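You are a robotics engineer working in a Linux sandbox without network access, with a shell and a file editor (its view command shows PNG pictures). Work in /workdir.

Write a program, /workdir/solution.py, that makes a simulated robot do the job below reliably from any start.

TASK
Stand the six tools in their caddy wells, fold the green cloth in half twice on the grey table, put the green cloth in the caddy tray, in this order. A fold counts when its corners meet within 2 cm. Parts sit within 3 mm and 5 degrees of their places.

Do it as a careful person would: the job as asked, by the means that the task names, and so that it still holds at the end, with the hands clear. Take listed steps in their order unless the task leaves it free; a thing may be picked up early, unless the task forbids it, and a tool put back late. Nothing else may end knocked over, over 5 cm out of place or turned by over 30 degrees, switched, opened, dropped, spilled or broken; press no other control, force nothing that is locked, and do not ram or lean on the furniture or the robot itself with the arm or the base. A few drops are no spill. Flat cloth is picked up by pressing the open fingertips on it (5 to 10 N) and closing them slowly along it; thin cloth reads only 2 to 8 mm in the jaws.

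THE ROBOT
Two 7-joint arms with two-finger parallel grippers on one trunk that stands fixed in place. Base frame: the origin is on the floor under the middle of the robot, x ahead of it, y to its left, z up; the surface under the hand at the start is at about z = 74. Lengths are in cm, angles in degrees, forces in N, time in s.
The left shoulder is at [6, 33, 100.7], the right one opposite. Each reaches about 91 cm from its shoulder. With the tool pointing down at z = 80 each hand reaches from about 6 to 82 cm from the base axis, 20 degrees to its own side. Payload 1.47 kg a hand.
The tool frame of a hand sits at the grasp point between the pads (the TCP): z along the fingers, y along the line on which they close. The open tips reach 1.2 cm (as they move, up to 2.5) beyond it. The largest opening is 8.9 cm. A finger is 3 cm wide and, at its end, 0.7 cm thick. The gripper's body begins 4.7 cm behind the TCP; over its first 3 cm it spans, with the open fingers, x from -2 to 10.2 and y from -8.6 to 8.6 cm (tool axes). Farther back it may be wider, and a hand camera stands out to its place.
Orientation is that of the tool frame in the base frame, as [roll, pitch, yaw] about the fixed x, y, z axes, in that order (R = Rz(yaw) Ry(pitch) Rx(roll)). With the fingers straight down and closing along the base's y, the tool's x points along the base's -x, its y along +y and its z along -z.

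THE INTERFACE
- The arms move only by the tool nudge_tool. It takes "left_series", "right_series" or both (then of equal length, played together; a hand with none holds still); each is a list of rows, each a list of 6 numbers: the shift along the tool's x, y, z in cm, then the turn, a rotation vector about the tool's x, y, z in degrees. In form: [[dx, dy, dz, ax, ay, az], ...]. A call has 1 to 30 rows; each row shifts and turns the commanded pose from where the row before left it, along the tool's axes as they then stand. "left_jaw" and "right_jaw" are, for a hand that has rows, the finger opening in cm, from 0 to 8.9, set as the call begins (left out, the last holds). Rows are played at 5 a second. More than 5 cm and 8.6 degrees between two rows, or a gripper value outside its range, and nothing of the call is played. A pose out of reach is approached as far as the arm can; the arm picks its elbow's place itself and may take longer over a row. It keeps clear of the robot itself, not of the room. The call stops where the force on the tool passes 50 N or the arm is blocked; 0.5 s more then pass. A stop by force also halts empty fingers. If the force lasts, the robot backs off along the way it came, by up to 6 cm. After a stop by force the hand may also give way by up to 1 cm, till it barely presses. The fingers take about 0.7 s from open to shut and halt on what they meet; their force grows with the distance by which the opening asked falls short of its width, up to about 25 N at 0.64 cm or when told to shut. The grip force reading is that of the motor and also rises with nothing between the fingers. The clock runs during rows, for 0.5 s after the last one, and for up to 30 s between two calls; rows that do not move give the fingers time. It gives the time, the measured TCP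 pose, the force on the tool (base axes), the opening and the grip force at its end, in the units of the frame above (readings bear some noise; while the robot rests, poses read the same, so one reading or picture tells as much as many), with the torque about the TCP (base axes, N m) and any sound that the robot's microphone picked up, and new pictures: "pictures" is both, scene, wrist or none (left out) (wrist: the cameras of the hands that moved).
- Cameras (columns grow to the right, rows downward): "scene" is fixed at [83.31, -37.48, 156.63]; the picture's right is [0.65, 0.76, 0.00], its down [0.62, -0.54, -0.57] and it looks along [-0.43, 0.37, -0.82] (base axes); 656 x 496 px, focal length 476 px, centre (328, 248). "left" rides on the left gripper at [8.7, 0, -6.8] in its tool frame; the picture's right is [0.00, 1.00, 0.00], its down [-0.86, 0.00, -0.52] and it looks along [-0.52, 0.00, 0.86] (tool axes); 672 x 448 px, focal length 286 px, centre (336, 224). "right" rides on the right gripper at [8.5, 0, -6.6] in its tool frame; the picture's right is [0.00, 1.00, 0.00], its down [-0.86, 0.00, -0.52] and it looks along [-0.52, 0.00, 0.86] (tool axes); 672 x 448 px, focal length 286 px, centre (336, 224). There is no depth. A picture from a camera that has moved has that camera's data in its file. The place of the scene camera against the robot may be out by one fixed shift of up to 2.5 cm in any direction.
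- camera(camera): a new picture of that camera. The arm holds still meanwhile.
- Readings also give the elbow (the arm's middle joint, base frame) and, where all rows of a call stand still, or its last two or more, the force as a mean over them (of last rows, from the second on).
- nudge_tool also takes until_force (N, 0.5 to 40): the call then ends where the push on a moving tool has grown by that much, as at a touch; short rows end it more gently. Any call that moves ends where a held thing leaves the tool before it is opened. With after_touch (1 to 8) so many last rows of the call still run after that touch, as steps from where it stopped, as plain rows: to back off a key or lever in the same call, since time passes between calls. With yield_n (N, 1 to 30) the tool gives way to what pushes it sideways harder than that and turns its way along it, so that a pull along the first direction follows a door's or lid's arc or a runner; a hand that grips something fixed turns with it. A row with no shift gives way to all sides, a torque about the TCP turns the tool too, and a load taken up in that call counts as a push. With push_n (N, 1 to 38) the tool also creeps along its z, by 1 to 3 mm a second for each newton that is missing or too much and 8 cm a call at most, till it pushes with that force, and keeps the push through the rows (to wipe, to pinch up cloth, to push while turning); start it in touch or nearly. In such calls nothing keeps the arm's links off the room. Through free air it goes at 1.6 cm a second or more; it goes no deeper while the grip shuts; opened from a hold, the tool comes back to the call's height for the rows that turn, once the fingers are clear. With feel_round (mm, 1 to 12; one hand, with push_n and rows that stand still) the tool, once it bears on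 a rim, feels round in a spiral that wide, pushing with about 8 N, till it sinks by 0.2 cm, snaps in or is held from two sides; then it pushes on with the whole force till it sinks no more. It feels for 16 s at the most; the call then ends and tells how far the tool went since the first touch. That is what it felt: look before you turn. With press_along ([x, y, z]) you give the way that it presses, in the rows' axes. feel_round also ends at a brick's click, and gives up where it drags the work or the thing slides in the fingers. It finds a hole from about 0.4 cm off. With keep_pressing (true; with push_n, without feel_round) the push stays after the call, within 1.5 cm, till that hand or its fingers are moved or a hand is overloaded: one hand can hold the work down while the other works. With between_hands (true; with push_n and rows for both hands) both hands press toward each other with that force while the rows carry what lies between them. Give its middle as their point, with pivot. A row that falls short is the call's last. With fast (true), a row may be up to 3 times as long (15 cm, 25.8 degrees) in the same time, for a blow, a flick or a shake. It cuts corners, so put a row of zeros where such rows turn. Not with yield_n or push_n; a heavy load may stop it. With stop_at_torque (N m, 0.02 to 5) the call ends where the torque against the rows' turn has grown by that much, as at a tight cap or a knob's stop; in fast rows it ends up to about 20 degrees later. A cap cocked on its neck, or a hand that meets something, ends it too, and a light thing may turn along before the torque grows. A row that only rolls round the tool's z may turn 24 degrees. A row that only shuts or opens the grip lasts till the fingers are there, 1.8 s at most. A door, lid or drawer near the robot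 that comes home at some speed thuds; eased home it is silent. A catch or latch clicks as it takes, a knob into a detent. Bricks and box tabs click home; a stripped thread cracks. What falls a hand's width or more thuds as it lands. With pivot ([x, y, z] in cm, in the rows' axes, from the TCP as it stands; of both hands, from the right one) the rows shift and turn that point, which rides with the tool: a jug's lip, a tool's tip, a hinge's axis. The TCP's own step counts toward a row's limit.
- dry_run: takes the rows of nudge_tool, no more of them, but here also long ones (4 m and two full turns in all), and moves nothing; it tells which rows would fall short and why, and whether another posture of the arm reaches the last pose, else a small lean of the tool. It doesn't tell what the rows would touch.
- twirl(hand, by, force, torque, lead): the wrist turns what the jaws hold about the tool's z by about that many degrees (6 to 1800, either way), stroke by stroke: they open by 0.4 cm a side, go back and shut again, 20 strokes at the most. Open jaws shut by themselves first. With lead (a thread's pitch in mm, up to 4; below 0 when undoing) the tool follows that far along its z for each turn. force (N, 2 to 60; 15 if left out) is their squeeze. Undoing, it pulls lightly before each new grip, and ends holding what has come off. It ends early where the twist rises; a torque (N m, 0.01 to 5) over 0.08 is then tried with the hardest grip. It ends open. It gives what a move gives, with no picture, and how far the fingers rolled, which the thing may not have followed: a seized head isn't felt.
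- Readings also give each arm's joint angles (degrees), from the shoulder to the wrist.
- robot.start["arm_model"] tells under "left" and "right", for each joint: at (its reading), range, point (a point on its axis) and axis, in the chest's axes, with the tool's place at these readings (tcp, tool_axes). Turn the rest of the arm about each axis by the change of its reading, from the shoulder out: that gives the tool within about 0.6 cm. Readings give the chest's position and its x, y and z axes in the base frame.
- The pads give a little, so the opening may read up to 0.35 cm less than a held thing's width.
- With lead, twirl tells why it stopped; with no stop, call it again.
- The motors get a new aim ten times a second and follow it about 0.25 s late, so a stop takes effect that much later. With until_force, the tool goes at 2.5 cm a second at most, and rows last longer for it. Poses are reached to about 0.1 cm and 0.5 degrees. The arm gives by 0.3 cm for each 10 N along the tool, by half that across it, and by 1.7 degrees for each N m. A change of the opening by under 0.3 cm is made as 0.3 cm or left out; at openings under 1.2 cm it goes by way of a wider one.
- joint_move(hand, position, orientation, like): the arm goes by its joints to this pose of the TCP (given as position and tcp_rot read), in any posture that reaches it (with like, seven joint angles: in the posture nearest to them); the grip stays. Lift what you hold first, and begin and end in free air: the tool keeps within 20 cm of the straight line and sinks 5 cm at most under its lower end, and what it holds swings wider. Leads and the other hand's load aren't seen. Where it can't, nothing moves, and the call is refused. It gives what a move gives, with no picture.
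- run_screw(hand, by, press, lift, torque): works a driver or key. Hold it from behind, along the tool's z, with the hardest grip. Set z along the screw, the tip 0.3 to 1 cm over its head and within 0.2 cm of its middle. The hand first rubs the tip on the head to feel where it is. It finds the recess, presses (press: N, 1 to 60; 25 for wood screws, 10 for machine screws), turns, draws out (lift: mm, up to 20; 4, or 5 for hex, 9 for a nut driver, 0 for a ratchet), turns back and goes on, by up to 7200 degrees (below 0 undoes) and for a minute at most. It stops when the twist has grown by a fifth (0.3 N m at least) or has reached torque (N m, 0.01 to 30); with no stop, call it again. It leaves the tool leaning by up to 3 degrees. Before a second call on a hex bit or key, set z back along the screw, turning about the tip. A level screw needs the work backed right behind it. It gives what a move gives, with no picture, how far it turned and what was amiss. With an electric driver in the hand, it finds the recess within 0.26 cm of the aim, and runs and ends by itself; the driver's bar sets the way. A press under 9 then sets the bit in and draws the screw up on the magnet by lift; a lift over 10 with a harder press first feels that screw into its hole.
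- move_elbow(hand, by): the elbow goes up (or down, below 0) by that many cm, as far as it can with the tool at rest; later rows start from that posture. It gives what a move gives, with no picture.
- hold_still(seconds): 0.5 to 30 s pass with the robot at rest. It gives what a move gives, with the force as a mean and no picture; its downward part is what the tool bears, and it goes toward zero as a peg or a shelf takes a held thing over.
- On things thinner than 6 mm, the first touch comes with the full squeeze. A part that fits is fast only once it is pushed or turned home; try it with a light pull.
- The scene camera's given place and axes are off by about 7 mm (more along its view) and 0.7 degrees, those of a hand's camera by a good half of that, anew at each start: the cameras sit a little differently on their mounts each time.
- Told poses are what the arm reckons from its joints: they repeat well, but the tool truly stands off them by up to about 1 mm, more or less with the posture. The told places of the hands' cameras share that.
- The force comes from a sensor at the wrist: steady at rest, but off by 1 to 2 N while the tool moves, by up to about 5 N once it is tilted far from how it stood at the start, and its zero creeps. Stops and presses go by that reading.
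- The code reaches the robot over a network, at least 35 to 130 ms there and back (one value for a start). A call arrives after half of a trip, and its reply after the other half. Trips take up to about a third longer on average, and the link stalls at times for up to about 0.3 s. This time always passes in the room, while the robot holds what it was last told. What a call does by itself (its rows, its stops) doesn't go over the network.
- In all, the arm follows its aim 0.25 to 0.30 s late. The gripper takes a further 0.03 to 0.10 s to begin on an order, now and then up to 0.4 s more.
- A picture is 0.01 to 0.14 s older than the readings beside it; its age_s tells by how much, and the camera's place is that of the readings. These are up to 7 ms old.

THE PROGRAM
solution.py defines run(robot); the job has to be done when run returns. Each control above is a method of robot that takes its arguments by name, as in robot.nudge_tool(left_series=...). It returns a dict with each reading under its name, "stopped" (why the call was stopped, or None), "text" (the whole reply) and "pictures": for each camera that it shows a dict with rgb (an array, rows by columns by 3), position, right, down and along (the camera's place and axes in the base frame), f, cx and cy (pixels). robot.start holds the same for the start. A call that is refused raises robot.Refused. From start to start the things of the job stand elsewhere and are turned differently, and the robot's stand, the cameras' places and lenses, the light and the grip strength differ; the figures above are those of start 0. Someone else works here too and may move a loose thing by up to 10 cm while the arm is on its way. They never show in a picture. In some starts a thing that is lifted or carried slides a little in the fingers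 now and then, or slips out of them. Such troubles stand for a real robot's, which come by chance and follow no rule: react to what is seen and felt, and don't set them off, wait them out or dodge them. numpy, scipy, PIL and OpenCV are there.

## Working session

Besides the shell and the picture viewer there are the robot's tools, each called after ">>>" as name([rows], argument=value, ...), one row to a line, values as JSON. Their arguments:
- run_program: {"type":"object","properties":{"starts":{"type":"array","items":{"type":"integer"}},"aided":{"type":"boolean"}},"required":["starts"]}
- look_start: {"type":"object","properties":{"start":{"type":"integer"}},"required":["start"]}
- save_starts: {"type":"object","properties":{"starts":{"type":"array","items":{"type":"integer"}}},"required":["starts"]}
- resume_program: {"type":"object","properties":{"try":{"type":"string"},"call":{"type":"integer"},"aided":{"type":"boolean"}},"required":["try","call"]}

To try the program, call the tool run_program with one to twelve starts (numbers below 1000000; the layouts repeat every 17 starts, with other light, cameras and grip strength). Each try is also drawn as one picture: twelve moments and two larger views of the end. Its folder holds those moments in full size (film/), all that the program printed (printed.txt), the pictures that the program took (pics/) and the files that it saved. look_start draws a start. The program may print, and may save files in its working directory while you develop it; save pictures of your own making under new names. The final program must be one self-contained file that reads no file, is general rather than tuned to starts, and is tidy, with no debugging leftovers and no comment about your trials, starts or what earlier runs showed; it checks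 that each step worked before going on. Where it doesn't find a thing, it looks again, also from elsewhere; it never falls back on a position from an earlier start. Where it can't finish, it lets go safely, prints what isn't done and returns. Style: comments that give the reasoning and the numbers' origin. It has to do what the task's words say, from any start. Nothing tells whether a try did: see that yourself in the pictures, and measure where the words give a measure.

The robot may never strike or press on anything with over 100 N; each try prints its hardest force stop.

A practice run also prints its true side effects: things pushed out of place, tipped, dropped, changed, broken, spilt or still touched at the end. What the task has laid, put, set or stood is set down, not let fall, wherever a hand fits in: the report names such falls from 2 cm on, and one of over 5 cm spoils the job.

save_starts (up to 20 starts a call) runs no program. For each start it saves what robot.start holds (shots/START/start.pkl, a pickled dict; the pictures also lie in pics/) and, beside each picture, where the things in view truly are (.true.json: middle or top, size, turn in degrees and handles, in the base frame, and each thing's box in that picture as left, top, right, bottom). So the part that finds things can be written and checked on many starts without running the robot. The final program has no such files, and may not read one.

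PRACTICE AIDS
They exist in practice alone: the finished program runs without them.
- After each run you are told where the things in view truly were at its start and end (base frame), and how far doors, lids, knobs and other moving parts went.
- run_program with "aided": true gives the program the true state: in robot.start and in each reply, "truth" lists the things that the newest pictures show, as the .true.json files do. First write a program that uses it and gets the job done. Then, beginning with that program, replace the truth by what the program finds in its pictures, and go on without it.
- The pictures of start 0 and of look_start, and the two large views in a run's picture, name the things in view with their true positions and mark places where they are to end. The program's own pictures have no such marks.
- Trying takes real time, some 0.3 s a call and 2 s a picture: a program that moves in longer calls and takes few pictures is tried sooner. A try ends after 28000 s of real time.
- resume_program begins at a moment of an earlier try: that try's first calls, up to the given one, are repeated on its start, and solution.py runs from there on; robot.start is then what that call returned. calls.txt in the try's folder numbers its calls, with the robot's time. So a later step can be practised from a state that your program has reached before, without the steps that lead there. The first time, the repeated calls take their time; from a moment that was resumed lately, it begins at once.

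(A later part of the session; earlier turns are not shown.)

```bash
cd /workdir && sed -n 225,445p src/cloth_do.py
```

```text
                ways[hand].append(in_reach(hand, there))
        self.carry(**ways, step=3, rest=1)
        return yaws

    def lay(self, ends, yaws, way, path, step):
        """Carry the cloth along a path of (distance from the hands' ends along `way`, height, lean)."""
        ways = {hand: [in_reach(hand, pose(xy + on * way, z, yaws[hand], -lean * way)) for on, z, lean in path]
                for hand, xy in ends.items()}
        self.carry(**{hand: poses[0] for hand, poses in ways.items()}, step=3, rest=2)
        self.carry(**{hand: poses[1:] for hand, poses in ways.items()}, step=step)

    def shift_into_reach(self, outline, point):
        """The least shift of the cloth, on the free table, that lets the left hand work upright at the point."""
        shifts = np.array(list(itertools.product(np.arange(-30, 31, 1.5), repeat=2)))
        edge, there = outline.points[::10] + shifts[:, None], point + shifts
        swept = np.min([self.place.caddy.outside(edge - share * shifts[:, None]).min(axis=1) for share in (0, 0.3, 0.6)], axis=0)
        trouble = np.maximum([np.linalg.norm(there - SHOULDER["left"][:2], axis=1) - 70,
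                              5 - self.place.caddy.outside(there),
                              30 * (min(2, self.place.caddy.outside(outline.points).min()) - swept),
                              3 * (2 - self.place.table.inside(edge).min(axis=1)),
                              3 * (edge[..., 0].max(axis=1) - self.start - 42)], 0)
        return shifts[np.argmin(np.linalg.norm(shifts, axis=1) + 4 * trouble.sum(axis=0))]

    def drag(self, outline, shift):
        """Slide the cloth over the table under two fingers, which press near the edge that leads."""
        way, options = unit(shift), []
        for on, aside in itertools.product(np.arange(-4, 24, 1.5), (0, -3, 3)):
            point = outline.centre + on * way + aside * across(way)
            if outline.covers(point + 2.8 * towards(np.arange(0, 360, 45)).T).all():
                options.append((on - abs(aside), point))
        for _, point in sorted(options, key=lambda option: -option[0]):
            merit, p = self.pinch_pose("right", point, heading(way) + 90, 3, shift=shift)
            if merit > -3:
                log('  DRAG', shift)  # DEV
                self.touch_down({"right": p}, outline, 3)
                self.arms.stay(["right"], 2, push_n=5)
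                self.slide({"right": shift}, 5)
                self.rise(["right"])
                self.where, self.laid_at = outline.middle + shift, self.laid_at and self.laid_at + shift[0]
                return True
        return False

    def feel_edge(self):
        """Touch the table's near edge with the side of the shut fingers, 1.5 cm from their middle.

        It's rounded, so the camera places it to half a centimetre only.
        """
        place = self.place
        before = pose((place.table.near - 4.5, EDGE_Y), TABLE - 1.8, -180)
        way = [in_reach("right", p) for p in place.way_to("right", at_height(before, CLEAR))]
        place.go(right=way + [at_height(before, TABLE + 3)], jaw=0)
        place.go(right=before, step=1.5, until_force=4)
        if self.arms.move(right=before + pose((5, 0), 0, 0), step=0.3, until_force=2):
            raise Setback("I can't feel the table's edge")
        self.edge = self.arms.pose("right")[0] + 1.5
        log('** edge', self.edge, place.table.near, self.arms.force('right'))  # DEV
        place.go(right=[before, at_height(before, TABLE + 5)], step=3)

    def tow(self, outline, way, points, turns):
        """Slide the folded cloth under the right hand from the first point through the others, turned so far at each.

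        Cloth grips cloth better than it does the table, so the layers go as one.
        """
        def room(yaw):
            return min(yaw_room("right", point, yaw + turn) for point, turn in zip(points, turns))

        yaw = max(heading(way) + 90 * np.arange(-7, 4), key=room)
        self.touch_down({"right": in_reach("right", pose(points[0], TABLE, yaw), 1)}, outline, 4)
        self.arms.stay(["right"], push_n=4)
        z = self.arms.pose("right")[2]
        self.arms.move(right=[pose(point, z, yaw + turn) for point, turn in zip(points[1:], turns[1:])],
                       step=1.2, turn=5, push_n=4)
        self.rise(["right"])

    def take_overhang(self, outline, point, way, layers):
        """Grip by its faces what hangs over the table's edge, with the fingertips at the point and facing `way`.

        The lower finger comes up from under the drooping cloth, and then stays put while the other one closes.
        Returns the hand's yaw, at which its camera keeps off the robot's platform.
        """
        arms, place = self.arms, self.place
        yaw = free_yaw("right", point + 15 * way, heading(way) + 90)[0]

        def lower_tip_at(on, z, opening=6.0, lean=68):
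            along, up = towards(lean - 90), towards(lean)
            on, z = np.array([on, z]) + opening / 2 * up + (TIP - finger_tips(opening)) * along
            return pose(point + on * way, TABLE + z, yaw, lean * way)

        place.go(right=place.way_to("right", lower_tip_at(4, 14, lean=10)), jaw=6, rest=1, look=True)
        self.check_unmoved("right", outline, point + 5 * way)
        place.go(right=[lower_tip_at(-2.5, 8, lean=40), lower_tip_at(-4.5, 1.5)], step=3)
        if not arms.move(right=[lower_tip_at(-4.5, -3), lower_tip_at(-0.2, -3), lower_tip_at(-0.1, -0.1)],
                         step=1.2, until_force=4):
            arms.move(right=[arms.pose("right") - pose(5 * way, 0, 0), lower_tip_at(-5.5, 8, lean=40)], step=2)
            raise Setback("a finger met the table's edge")
        for opening in (3.7, 1.5, 0):
            arms.move(right=lower_tip_at(0, 0, opening), jaw=opening, step=1.2)
        DEV_shot(self, 'gripped %d' % layers)  # DEV
        # Flat layers read 0.13 cm each; a hem that has curled under adds as much again.
        if not 0.09 * layers < arms.gap("right") < 0.18 * layers:
            arms.move(right=lower_tip_at(0, 0.1, 3), jaw=3, step=1.2)
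            arms.move(right=[lower_tip_at(-5, 1, 3), lower_tip_at(-5, 10, 3, 20)], step=2)
            raise Setback("the fingers didn't get all layers flat")
        self.held = {"right": 3.0}
        return yaw


# ---------------------------------------------------------------------------
# Spreading the cloth
#
# Cloth that hangs and is then laid down with a drag lies flat, and its own
# corners trail. So the heap is lifted by two tips and laid, then by the side
# that trailed, till it lies open.
# ---------------------------------------------------------------------------

# A finger that stands on a thick part keeps the other off the cloth, so each try is wider and harder.
ON_A_HEAP = ((3.5, 6), (4.5, 10), (6, 12))


class Hold:
    """A way to take the cloth with both hands: at two tips of its outline, or by the straight side between them."""

    def __init__(self, hands, outline, a, b):
        self.hands, self.tips = hands, {"left": a, "right": b}
        self.apart, self.along = dist(a.point, b.point), unit(b.point - a.point)
        self.edge, self.inward = outline.between(a, b)
        bulge = np.abs((self.edge - a.point) @ self.inward).max()
        self.by_side = 26 < self.apart < CLOTH + 2.5 and bulge < 2.2
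        # Best is one whole side of the cloth; a tip that was held last may be only a fold.
        self.worth = 0.15 * min(self.apart, 2 * CLOTH - self.apart)
        self.worth += self.by_side * (2 + 2 * np.exp(-((self.apart - CLOTH) / 2.5) ** 2 - (bulge / 2) ** 2))
        self.worth -= sum(0.7 * min(tip.doubt, 3) + 1.5 * hands.was_held(tip.point) for tip in (a, b))
        if self.by_side and outline.area > 0.85 * CLOTH ** 2:
            # An edge that is turned in opens only where it trails, so the cloth is held across its shorter way.
            self.worth += np.clip(CLOTH - 0.5 - Box(outline.points, self.inward).length, 0, 1.5)

    def plan(self, shift=np.zeros(2)):
        """How easy the harder pinch and both are, and their poses, were the cloth shifted so."""
        find = self.side_pose if self.by_side else self.tip_pose
        merits, poses = zip(*(find(hand, self.tips[hand], self.tips[OTHER[hand]], shift) for hand in HANDS))
        return min(merits), sum(merits), dict(zip(HANDS, poses))

    def tip_pose(self, hand, tip, other, shift):
        """A pinch just inside a tip, best with its crease nearly along the line that halves the tip.

        A crease across the tip stays in the cloth as a dog-ear, so such a pinch is set deeper.
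        """
        options = []
        for turn in (25, -25, 0, 45, -45, 70, -70, 90):
            depth = np.clip(0.6 + 1.9 / np.tan(np.radians(tip.angle / 2)), 2.7 + abs(turn) / 60, 4.3)
            merit, p = self.hands.pinch_pose(hand, tip.point + depth * tip.inward + shift, heading(tip.inward) + 90 + turn,
                                             3.5, other and other.point + 3 * other.inward + shift)
            options.append((merit - 1.5 * ((abs(turn) - 20) / 70) ** 2, p))
        return max(options, key=lambda option: option[0])

    def side_pose(self, hand, tip, other, shift):
        """A pinch that closes along the edge, so that it doesn't turn the edge in, and spares the corner.

        The two are 23 cm apart; a sharp tip is made of two layers and gets the wider berth.
        """
        onward = SIDE[hand] * self.along
        inset = (self.apart - 23) * np.clip(0.5 + (other.angle - tip.angle) / 250, 0.35, 0.65)
        on_edge = self.edge[np.abs((self.edge - tip.point) @ onward - inset) < 1.5].mean(axis=0) + shift
        for depth in (0.8, 1.8):
            merit, p = self.hands.pinch_pose(hand, on_edge + depth * self.inward, heading(onward), 3.2, on_edge + 23 * onward)
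            if np.linalg.norm(p[4:]) < 3 or p[4:] @ self.inward > 0:
                break
        return merit, p


class Spreading:
    def __init__(self, hands):
        self.hands, self.arms = hands, hands.arms
        self.chance = np.random.default_rng(0)
        self.widest, self.luck, self.drags = 0.0, 0.0, 0

    def step(self, outline):
        """Lay the cloth out once more, or first bring it to where both hands can."""
        # Lays that open it no further may keep the same fold in it, so then the choice is varied.
        self.luck = 0.0 if outline.area > self.widest + 30 else min(self.luck + 0.25, 1.5)
        self.widest = max(self.widest, outline.area)
        hold, poses, shift = self.choose(outline)
        self.drags = self.drags + 1 if shift is not None else 0
        if shift is not None and self.hands.drag(outline, shift):
            return
        if shift is not None or hold is None:
            self.fetch(outline)
        else:
            self.lay_out(outline, hold, poses)

    def choose(self, outline):
        """The hold that promises most, its poses, and the shift that the cloth needs first, if any."""
        hands, options = self.hands, []
        on_caddy = hands.place.caddy.outside(outline.points).min() < -3
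        for a, b in itertools.permutations([] if on_caddy else outline.corners, 2):
            if dist(a.point, b.point) > 19 and abs(wrap(heading(b.point - a.point) + 100)) < 100:
                hold = Hold(hands, outline, a, b)
                worth = hold.worth + self.luck * self.chance.normal()
                least, ease, poses = hold.plan()
                if least > -4:
                    options.append((worth + ease, hold, poses, None))
                if ease < -2 and self.drags < 2:
                    shift = hands.shift_into_reach(outline, poses["left"][:2])
                    least, ease, poses = hold.plan(shift)
                    if least > -4 and np.linalg.norm(shift) > 2:
                        options.append((worth + ease - 1.5 - 0.05 * np.linalg.norm(shift), hold, poses, shift))
        for o in sorted(options, key=lambda o: -o[0])[:3]: log('  hold', '%.1f' % o[0], o[1].tips['left'].point, o[1].tips['right'].point, o[1].by_side, '%.1f' % o[1].worth, o[3])  # DEV
        return max(options, key=lambda option: option[0], default=(0, None, None, None))[1:]

    def lay_out(self, outline, hold, poses):
        """Hang the cloth taut between the hands and lay it away from the robot or toward it."""
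        hands, arms = self.hands, self.arms
        if hold.by_side:
            # The inner fingers would pull the edge taut between them and slip, so it's given slack.
            hands.pinch(poses, outline, ((3.2, 6), (4.2, 8)), slack={hand: 1.2 * SIDE[hand] * hold.along for hand in HANDS})
        else:
            hands.pinch(poses, outline, ON_A_HEAP)
        overhang = 5.2 if hold.by_side else 3.0
        # Held by a side it's laid the same way up, else that side would stay turned over.
        way = -1 if hold.by_side and hold.inward @ across(hold.along) > 0 else 1
        y = hands.line - overhang
```

```bash
cd /workdir && cat src/motion.py src/view.py src/work.py
```

```text
import itertools

import cv2
import numpy as np
from scipy import ndimage
from scipy.optimize import least_squares, minimize
from scipy.spatial.transform import Rotation

# ---------------------------------------------------------------------------
# Moving the hands
#
# A pose is [x, y, z, yaw, lean_x, lean_y]: the place of the shut fingertips,
# the hand's turn about the vertical (0: camera toward the robot, fingers
# closing along y) and the degrees by which the fingers point toward +x and +y.
# ---------------------------------------------------------------------------

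HANDS = ("left", "right")
SHOULDER = {"left": np.array([6.0, 33.0, 100.7]), "right": np.array([6.0, -33.0, 100.7])}
SIDE = {"left": 1, "right": -1}
OTHER = {"left": "right", "right": "left"}
TIP = 2.5    # the shut fingertips lie this far beyond the TCP
OPEN = 8.9   # the largest opening


class Setback(Exception):
    """An attempt failed; it's worth a new look and another one."""


class GiveUp(Exception):
    """A step can't be finished; the text says why."""


def unit(v):
    v = np.asarray(v, float)
    return v / (np.linalg.norm(v) + 1e-12)


def heading(v):
    return np.degrees(np.arctan2(v[1], v[0]))


def towards(degrees):
    return np.array([np.cos(np.radians(degrees)), np.sin(np.radians(degrees))])


def across(v):
    """v turned a quarter to the left."""
    return np.array([-v[1], v[0]])


def wrap(degrees, period=360.0):
    return (degrees + period / 2) % period - period / 2


def dist(a, b):
    return float(np.linalg.norm(np.asarray(a) - np.asarray(b)))


def pose(xy, z, yaw, lean=(0.0, 0.0)):
    return np.array([xy[0], xy[1], z, yaw, lean[0], lean[1]], float)


def at_height(p, z):
    return pose(p, z, p[3], p[4:])


def axes(p):
    """The tool's axes (columns) at a pose."""
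    lean = Rotation.from_rotvec([p[5], -p[4], 0.0], degrees=True)
    return (lean * Rotation.from_euler("z", p[3], degrees=True)).as_matrix() @ np.diag([-1.0, 1.0, -1.0])


def wrist(p):
    """From the arm model: the wrist lies 24.7 cm behind the TCP."""
    return p[:3] - (TIP + 24.7) * axes(p)[:, 2]


def reach_left_over(hand, p):
    """How much farther (cm) the arm could stretch at this pose.

    The wrist's joint stands 7.6 cm off the tool's axis and comes at most 64.9 cm from the shoulder.
    """
    z = axes(p)[:, 2]
    to_shoulder = SHOULDER[hand] - wrist(p)
    along = to_shoulder @ z
    return 64.9 - np.hypot(along, np.linalg.norm(to_shoulder - along * z) - 7.6)


def middle_yaw(hand, xy):
    """The yaw at which the last joint is in the middle of its range: the camera points away along the arm."""
    return heading(np.asarray(xy[:2]) - SHOULDER[hand][:2]) + SIDE[hand] * 180


def yaw_room(hand, xy, yaw):
    """How many degrees the last joint is from its nearer stop."""
    return 180 - abs(yaw - middle_yaw(hand, xy))


def free_yaw(hand, xy, yaw):
    """The yaw, give or take full turns, as the last joint can do it, and its room."""
    yaw = middle_yaw(hand, xy) + wrap(yaw - middle_yaw(hand, xy))
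    return yaw, yaw_room(hand, xy, yaw)


def in_reach(hand, p, spare=2.5):
    """The pose, leant no more than the arm needs to get there.

    Nearer than 24 cm to the shoulder the wrist would straighten out and might flip over.
    """
    outward = unit(p[:2] - SHOULDER[hand][:2]) * (1 if reach_left_over(hand, p) < spare else -1)
    for lean in range(0, 42, 2):
        q = pose(p, p[2], p[3], p[4:] + lean * outward)
        if reach_left_over(hand, q) >= spare and dist(wrist(q), SHOULDER[hand]) >= 24:
            break
    return q


def finger_tips(opening):
    """How far the fingertips lie beyond the TCP: the fingers swing back as they open."""
    return np.interp(opening, (2, 4, 6, OPEN), (TIP, 2.4, 2.1, 1.2))


def hand_boxes(opening):
    """Boxes round one half of the hand, in tool axes from the shut fingertips: (least, most).

    Finger, its root, its knuckle, the body with the camera, and the wrist.
    """
    half, tip = opening / 2, finger_tips(opening) - TIP
    return np.array([[(-1.5, half, -7), (1.5, half + 1.3, tip)],
                     [(-1.7, half, -7), (1.7, half + 2.5, tip - 3.6)],
                     [(-2.0, half, -7), (2.0, half + 4.1, tip - 5.2)],
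                     [(-2.0, 0, -30), (10.2, 5.0, -7)],
                     [(-5.0, 0, -30), (5.0, 5.0, -10)]])


def hand_clearance(p, opening, balls):
    """The least distance from the hand to the balls (x, y, z, radius)."""
    local = (balls[:, :3] - p[:3]) @ axes(p)
    local[:, 1] = np.abs(local[:, 1])
    boxes = hand_boxes(opening)[:, :, None]
    outside = np.maximum(np.maximum(boxes[:, 0] - local, local - boxes[:, 1]), 0)
    return np.min(np.linalg.norm(outside, axis=2) - balls[:, 3], initial=9.0)


def aimed(target, z, yaw, tilt=0.0, off=14.0):
    """The pose, with the fingertips at z, whose camera sees the target `off` degrees from the tool's axis."""
    p = pose((0, 0), z, yaw, -tilt * towards(yaw))
    camera = axes(p) @ (8.6, 0, -6.7 - TIP)
    ray = axes(p) @ (-np.sin(np.radians(off)), 0, np.cos(np.radians(off)))
    p[:2] = np.asarray(target[:2]) - camera[:2] - ray[:2] * (target[2] - z - camera[2]) / ray[2]
    return p


class Arms:
    """Both arms, moved by poses in the base frame."""

    def __init__(self, robot):
        self.robot = robot
        self.reading = robot.start

    def call(self, control, **arguments):
        self.reading = getattr(self.robot, control)(**arguments)
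        return self.reading

    def tool_axes(self, hand):
        return Rotation.from_euler("xyz", self.reading[hand + "_tcp_rot"], degrees=True).as_matrix()

    def tcp(self, hand):
        return np.array(self.reading[hand + "_position"], float)

    def gap(self, hand):
        return self.reading[hand + "_finger_gap"]

    def force(self, hand):
        return np.array(self.reading[hand + "_force"], float)

    def pose(self, hand):
        R = self.tool_axes(hand)
        lean = unit(R[:2, 2]) * np.degrees(np.arccos(np.clip(-R[2, 2], -1, 1)))
        upright = Rotation.from_rotvec([-lean[1], lean[0], 0.0], degrees=True).as_matrix() @ R
        # The last joint reads 180 less than the hand's turn against the arm, which tells the full turns.
        tip = self.tcp(hand) + TIP * R[:, 2]
        arm = heading(tip[:2] - SHOULDER[hand][:2])
        rough = arm + SIDE[hand] * (self.reading[hand + "_joint angles"][6] + 180)
        return pose(tip, tip[2], rough + wrap(heading(-upright[:2, 0]) - rough), lean)

    def move(self, step=4.0, turn=8.0, jaw=None, rest=0, look=False, **options):
        """Take the hands (left=, right=: a pose or a list of poses) along their ways together.

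        A row is at most `step` cm and `turn` degrees long; `rest` rows stand
        still at the end. Returns whether the move ran to its end.
        """
        ways = {h: np.vstack([self.pose(h), options.pop(h)]) for h in HANDS if h in options}
        legs = np.max([self._leg_rows(way, step, turn) for way in ways.values()], axis=0)
        marks = np.r_[0.0, np.cumsum(np.maximum(legs, 1e-3))]
        count = int(np.ceil(marks[-1]))
        times = np.linspace(0, marks[-1], count + 1)
        if step > 1.5 and "until_force" not in options:
            # A short first and last row keep held things from swinging and the arm from lagging.
            count += 1
            times = np.r_[0.0, (np.arange(1, count) - 0.5) / (count - 1), 1.0] * marks[-1]
        rows = {}
        for hand, way in ways.items():
            poses = np.column_stack([np.interp(times, marks, column) for column in way.T])
            rows[hand] = [self._row(a, b) for a, b in zip(poses, poses[1:])] + [[0.0] * 6] * rest
        for first in range(0, count + rest, 30):
            arguments = dict(options)
            for hand in rows:
                arguments[hand + "_series"] = rows[hand][first:first + 30]
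                opening = jaw.get(hand) if isinstance(jaw, dict) else jaw
                if opening is not None and first == 0:
                    arguments[hand + "_jaw"] = float(opening)
            if look and first + 30 >= count + rest:
                arguments["pictures"] = "wrist"
            if self.call("nudge_tool", **arguments)["stopped"]:
                return False
        return True

    def stay(self, hands, rows=1, jaw=None, **options):
        """Rows that stand still: for the fingers, for pressing or for a mean of the force."""
        for hand in hands:
            options[hand + "_series"] = [[0.0] * 6] * rows
            if jaw is not None:
                options[hand + "_jaw"] = float(jaw)
        return not self.call("nudge_tool", **options)["stopped"]

    @staticmethod
    def _leg_rows(way, step, turn):
        change = np.diff(way, axis=0)
        angle = np.abs(change[:, 3]) + np.linalg.norm(change[:, 4:], axis=1)
        return np.maximum(np.linalg.norm(change[:, :3], axis=1) / step, angle / turn)

    @staticmethod
    def _row(a, b):
        Ra, Rb = axes(a), axes(b)
        shift = Ra.T @ ((b[:3] - TIP * Rb[:, 2]) - (a[:3] - TIP * Ra[:, 2]))
        return [float(v) for v in np.r_[shift, Rotation.from_matrix(Ra.T @ Rb).as_rotvec(degrees=True)]]


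# ---------------------------------------------------------------------------
# Pictures
# ---------------------------------------------------------------------------

TABLE = 74.0  # the level of the grey table's top


def on_level(xy, z):
    xy = np.asarray(xy, float)
    return np.concatenate([xy, np.full(xy.shape[:-1] + (1,), z)], axis=-1)


def sample(image, pixels):
    """The image's values at (column, row) places of any shape."""
    flat = np.clip(pixels.reshape(-1, 2), -2, 4000).astype(np.float32)
    padded = np.zeros((-len(flat) % 1024 + len(flat), 2), np.float32)
    padded[:len(flat)] = flat
    values = cv2.remap(image, padded.reshape(-1, 1024, 2), None, cv2.INTER_LINEAR, borderMode=cv2.BORDER_REPLICATE)
    return values.reshape(-1, *image.shape[2:])[:len(flat)].reshape(pixels.shape[:-1] + image.shape[2:])


class View:
    """One picture of a hand camera, balanced so that the grey table reads about (1, 1, 1)."""

    def __init__(self, picture, mount=np.zeros(6)):
        self.told_origin = np.array(picture["position"], float)
        self.told_axes = np.column_stack([picture["right"], picture["down"], picture["along"]])
        self.set_mount(mount)
        self.focal = picture["f"]
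        self.centre = np.array([picture["cx"], picture["cy"]]) - 0.5
        rgb = picture["rgb"].astype(np.float32)
        self.size = np.array(rgb.shape[1::-1])

        # The greys ahead of the robot's own dark base (x > 25) are the table's and the caddy's.
        some = rgb[::4, ::4]
        ahead = self.on_plane(4 * np.indices(some.shape[:2])[::-1].transpose(1, 2, 0), TABLE)[..., 0] > 25
        grey = some[ahead & (np.ptp(some, axis=2) < 0.32 * some.max(axis=2)) & (some.max(axis=2) > 45)]
        if len(grey) < 100:
            grey = np.full((1, 3), 140.0)
        self.rgb = rgb / np.float32(np.median(grey / grey[:, 1:2], axis=0) * np.percentile(grey[:, 1], 80))
        self.shade = cv2.GaussianBlur(np.log(self.rgb.mean(axis=2) + 0.08), (0, 0), 0.7)
        self.maps = {}
        self.clear = np.ones(rgb.shape[:2], np.float32)  # 0 where the hand's own fingers are

    def hide_fingers(self, tips, tool_axes, opening):
        for box, side in itertools.product(hand_boxes(opening)[:3], (1, -1)):
            corners = np.array(list(itertools.product(*box.T))) * (1, side, 1) + (0, -0.1 * side, 0.1)
            outline = np.clip(self.pixels(tips + corners @ tool_axes.T), -3000, 3000)
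            cv2.fillConvexPoly(self.clear, cv2.convexHull(outline.astype(np.int32)), 0.0)

    def set_mount(self, mount):
        """Correct the camera's told place by a shift (cm) and a turn (degrees) in its own axes."""
        self.origin = self.told_origin + self.told_axes @ mount[:3]
        self.axes = self.told_axes @ Rotation.from_rotvec(mount[3:], degrees=True).as_matrix()

    def pixels(self, points):
        local = (np.asarray(points) - self.origin) @ self.axes
        return self.centre + self.focal * local[..., :2] / np.maximum(local[..., 2:], 1e-3)

    def on_plane(self, pixels, z):
        """Where the pixels' rays meet the level z, as x, y."""
        flat = (np.asarray(pixels, float) - self.centre) / self.focal
        rays = flat @ self.axes[:, :2].T + self.axes[:, 2]
        return self.origin[:2] + rays[..., :2] * (z - self.origin[2]) / np.minimum(rays[..., 2:], -1e-3)

    def inside(self, pixels, margin=2):
        return np.all((pixels >= margin) & (pixels <= self.size - 1 - margin), axis=-1)


def strongest_step(image, pixels, normals, within):
    """Where the image rises most steeply along each normal, `within` pixels either way, and how steeply."""
    offsets = np.arange(-within - 0.5, within + 0.75, 0.5)
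    line = sample(image, pixels[:, None] + offsets[:, None] * normals[:, None])
    slope = line[:, 2:] - line[:, :-2]
    peak = np.clip(np.argmax(slope, axis=1), 1, slope.shape[1] - 2)
    before, at, after = (slope[np.arange(len(peak)), peak + k] for k in (-1, 0, 1))
    fine = np.clip((before - after) / np.minimum(2 * (before - 2 * at + after), -1e-6), -1, 1)
    found = pixels + (offsets[peak + 1] + 0.5 * fine)[:, None] * normals
    return found, np.where((at >= before) & (at >= after), at, 0.0)


class Table:
    """The grey table's near and left edges, which run along the base's axes, from all views so far."""

    def __init__(self):
        self.xs, self.ys = np.arange(10, 60, 0.5), np.arange(-50, 55, 0.5)
        self.cells = np.stack(np.meshgrid(self.xs, self.ys, indexing="ij"), axis=-1)
        self.seen, self.grey = np.zeros((2,) + self.cells.shape[:2])
        self.near = self.left = None

    def add(self, view, caddy):
        pixels = view.pixels(on_level(self.cells, TABLE))
        rgb = sample(cv2.blur(view.rgb, (3, 3)), pixels)
        bright = rgb.max(axis=2)
        # The caddy and the cloth hide the table; the floor and the bench are wood, the robot's base is dark.
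        seen = view.inside(pixels) & (sample(view.clear, pixels) > 0.5) & (caddy.outside(self.cells) > 1.5)
        seen &= rgb[..., 1] < 1.15 * rgb[..., ::2].max(axis=2)
        self.seen += seen
        self.grey += seen & (np.ptp(rgb, axis=2) < 0.17 * bright) & (bright > 0.6)
        # Each edge is where it parts the grey cells from the others best.
        surplus = np.sign(2 * self.grey - self.seen)
        self.left = self.ys[np.argmax(np.cumsum(surplus[self.xs > 28].sum(axis=0)))]
        self.left = max(self.left, caddy.corners()[:, 1].max())  # the caddy may stand flush with that edge
        self.near = self.xs[np.argmin(np.cumsum(surplus[:, self.ys < self.left].sum(axis=1)))] + 0.5

    def inside(self, xy):
        """How far the points lie inside these two edges."""
        xy = np.asarray(xy, float)
        return np.minimum(xy[..., 0] - self.near, self.left - xy[..., 1])


# ---------------------------------------------------------------------------
# The workplace: what is known of the things, and how to look at them
# ---------------------------------------------------------------------------

CLEAR = 88.0  # fingertips at this height pass over the tallest tool (85.2) and any heap of cloth
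PARKED = {"left": pose((30, 45), 104, 120), "right": pose((33, -47), 104, -150)}


class Workplace:
    def __init__(self, robot):
        self.arms = Arms(robot)
        self.mount = {hand: np.zeros(6) for hand in HANDS}
        self.table = Table()
        self.caddy = None
        self.tools = the_tools()

    def go(self, **move):
        """A move that is meant to touch nothing."""
        if not self.arms.move(**move):
            raise Setback(self.arms.reading["stopped"])
        for hand in HANDS:
            if hand in move and dist(self.arms.pose(hand)[:3], np.atleast_2d(move[hand])[-1, :3]) > 2.5:
                raise Setback(f"the {hand} arm doesn't get there")

    def way_to(self, hand, p):
        """The way to a pose: up, over and down."""
        here = self.arms.pose(hand)
        if dist(here[:2], p[:2]) < 1.5 and abs(here[3] - p[3]) < 10:
            return [p]
        up = at_height(here, max(here[2], CLEAR))
        if SIDE[hand] * here[1] < -15:
            up[0] = max(up[0], 33)  # straight up it would meet the other arm's shoulder
        return [up, at_height(p, max(p[2], CLEAR)), p]

    def park(self, hand):
        if dist(self.arms.pose(hand)[:3], PARKED[hand][:3]) > 3:
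            self.go(**{hand: self.way_to(hand, PARKED[hand])})

    def by_joints(self, hand, p):
        """Go to a pose in free air by the joints, so as to end with the elbow up and every joint far from its stops."""
        R = axes(p)
        like = [heading(p[:2] - SHOULDER[hand][:2]), 0, 0, 110, 0, 75, SIDE[hand] * (p[3] - middle_yaw(hand, p))]
        try:
            self.arms.call("joint_move", hand=hand, position=(p[:3] - TIP * R[:, 2]).tolist(), like=[float(a) for a in like],
                           orientation=Rotation.from_matrix(R).as_euler("xyz", degrees=True).tolist())
        except self.arms.robot.Refused as refusal:
            log('** refused', refusal)  # DEV
            self.go(**{hand: p}, step=3)

    def raise_elbow(self, hand):
        """Bring the elbow up while the hand stays where it is."""
        self.arms.call("move_elbow", hand=hand, by=40)
        if abs(self.arms.reading[hand + "_joint angles"][2]) > 50:
            self.by_joints(hand, self.arms.pose(hand))

    def straighten(self, hand, anyway=False):
        """Untwist an arm whose upper arm or wrist has rolled over, which cramps it."""
        joints, p = self.arms.reading[hand + "_joint angles"], self.arms.pose(hand)
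        if anyway or abs(joints[2]) > 95 or joints[5] < -20:
            away = p[:2] - SHOULDER[hand][:2]
            out = SHOULDER[hand][:2] + np.clip(np.linalg.norm(away), 36, 62) * unit(away)
            self.arms.move(**{hand: [pose(out, max(p[2], CLEAR), p[3]), pose(out, CLEAR + 12, p[3])]}, step=3)
            if self.arms.pose(hand)[2] > CLEAR + 6:
                self.by_joints(hand, pose((42, 36 * SIDE[hand]), 104, 180 * SIDE[hand]))

    def view(self, hand):
        """The picture that the hand's camera took at the end of the last move."""
        view = View(self.arms.reading["pictures"][hand], self.mount[hand])
        view.hide_fingers(self.arms.pose(hand)[:3], self.arms.tool_axes(hand), self.arms.gap(hand))
        return view

    def look(self, hand, p, jaw=OPEN):
        self.go(**{hand: self.way_to(hand, in_reach(hand, p))}, jaw=jaw, rest=1, look=True)
        return self.view(hand)

    def find_caddy(self):
        """Look for the caddy, first where the left hand works best, then round that."""
        self.park("right")
        for target in ((46, 7), (46, -12), (46, 26), (62, 7), (34, 7), (46, 7)):
            view = self.look("left", aimed((*target, RIM), 109, 180, tilt=14))
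            score, caddy = spot_caddy(view)
            log('spot', score, caddy and caddy.place)  # DEV
            if score > 0.42:
                self.caddy = caddy
                self.table.add(view, caddy)
                return
        raise GiveUp("I can't find the caddy")

    def calibrate(self, hand):
        """Find how the camera sits on the hand, from the caddy's edges as seen from all round.

        Its told place is off by more than the 1 mm of play that a tool has in its well.
        """
        for _ in range(4):
            self.park(OTHER[hand])
            wells = on_level(self.caddy.to_base((0, 7)), RIM)
            arm = heading(wells[:2] - SHOULDER[hand][:2])
            views, edges, caddies = [], [], []
            for turn, z, tilt, aside in ((70, 92, 0, 0), (180, 101, 20, 7), (180, 92, 0, -7), (290, 92, 0, 0)):
                yaw = arm + SIDE[hand] * turn
                view = self.look(hand, aimed(wells + on_level(aside * towards(yaw + 90), 0), z, yaw, tilt))
                score, caddy = spot_caddy(view, self.caddy)
                if score < 0.3:
                    break
                self.table.add(view, caddy)
                caddy, found, _ = trace_caddy(view, caddy, np.zeros(6), 2.0)
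                views.append(view), edges.append(found), caddies.append(caddy)
            else:
                caddy, mount, share = fit_caddy(views, edges, caddies[-1], np.zeros(6), 2.0)
                log('calibrated', hand, caddy.place, mount, share, self.table.near, self.table.left)  # DEV
                # Under half of the edges fit if the caddy was moved between the views.
                if share > 0.45:
                    self.caddy, self.mount[hand] = caddy, mount
                    return
            self.find_caddy()
        raise GiveUp("I can't see the caddy's edges well enough")

    def follow_caddy(self, hand, views):
        """Where the views show the caddy, if it's still near its known place."""
        mount, caddy = self.mount[hand], self.caddy
        for _ in range(2):
            traced = [trace_caddy(view, caddy, mount, 0.01) for view in views]
            caddy, _, share = fit_caddy(views, [edges for _, edges, _ in traced], traced[0][0], mount, 0.01)
            score = np.mean([edge_score(view, caddy) for view in views])
            log('follow', caddy.place, share, score)  # DEV
            if share > 0.4 and score > 0.35:
                return caddy
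            caddy = spot_caddy(views[0])[1] or self.caddy
        return None
```

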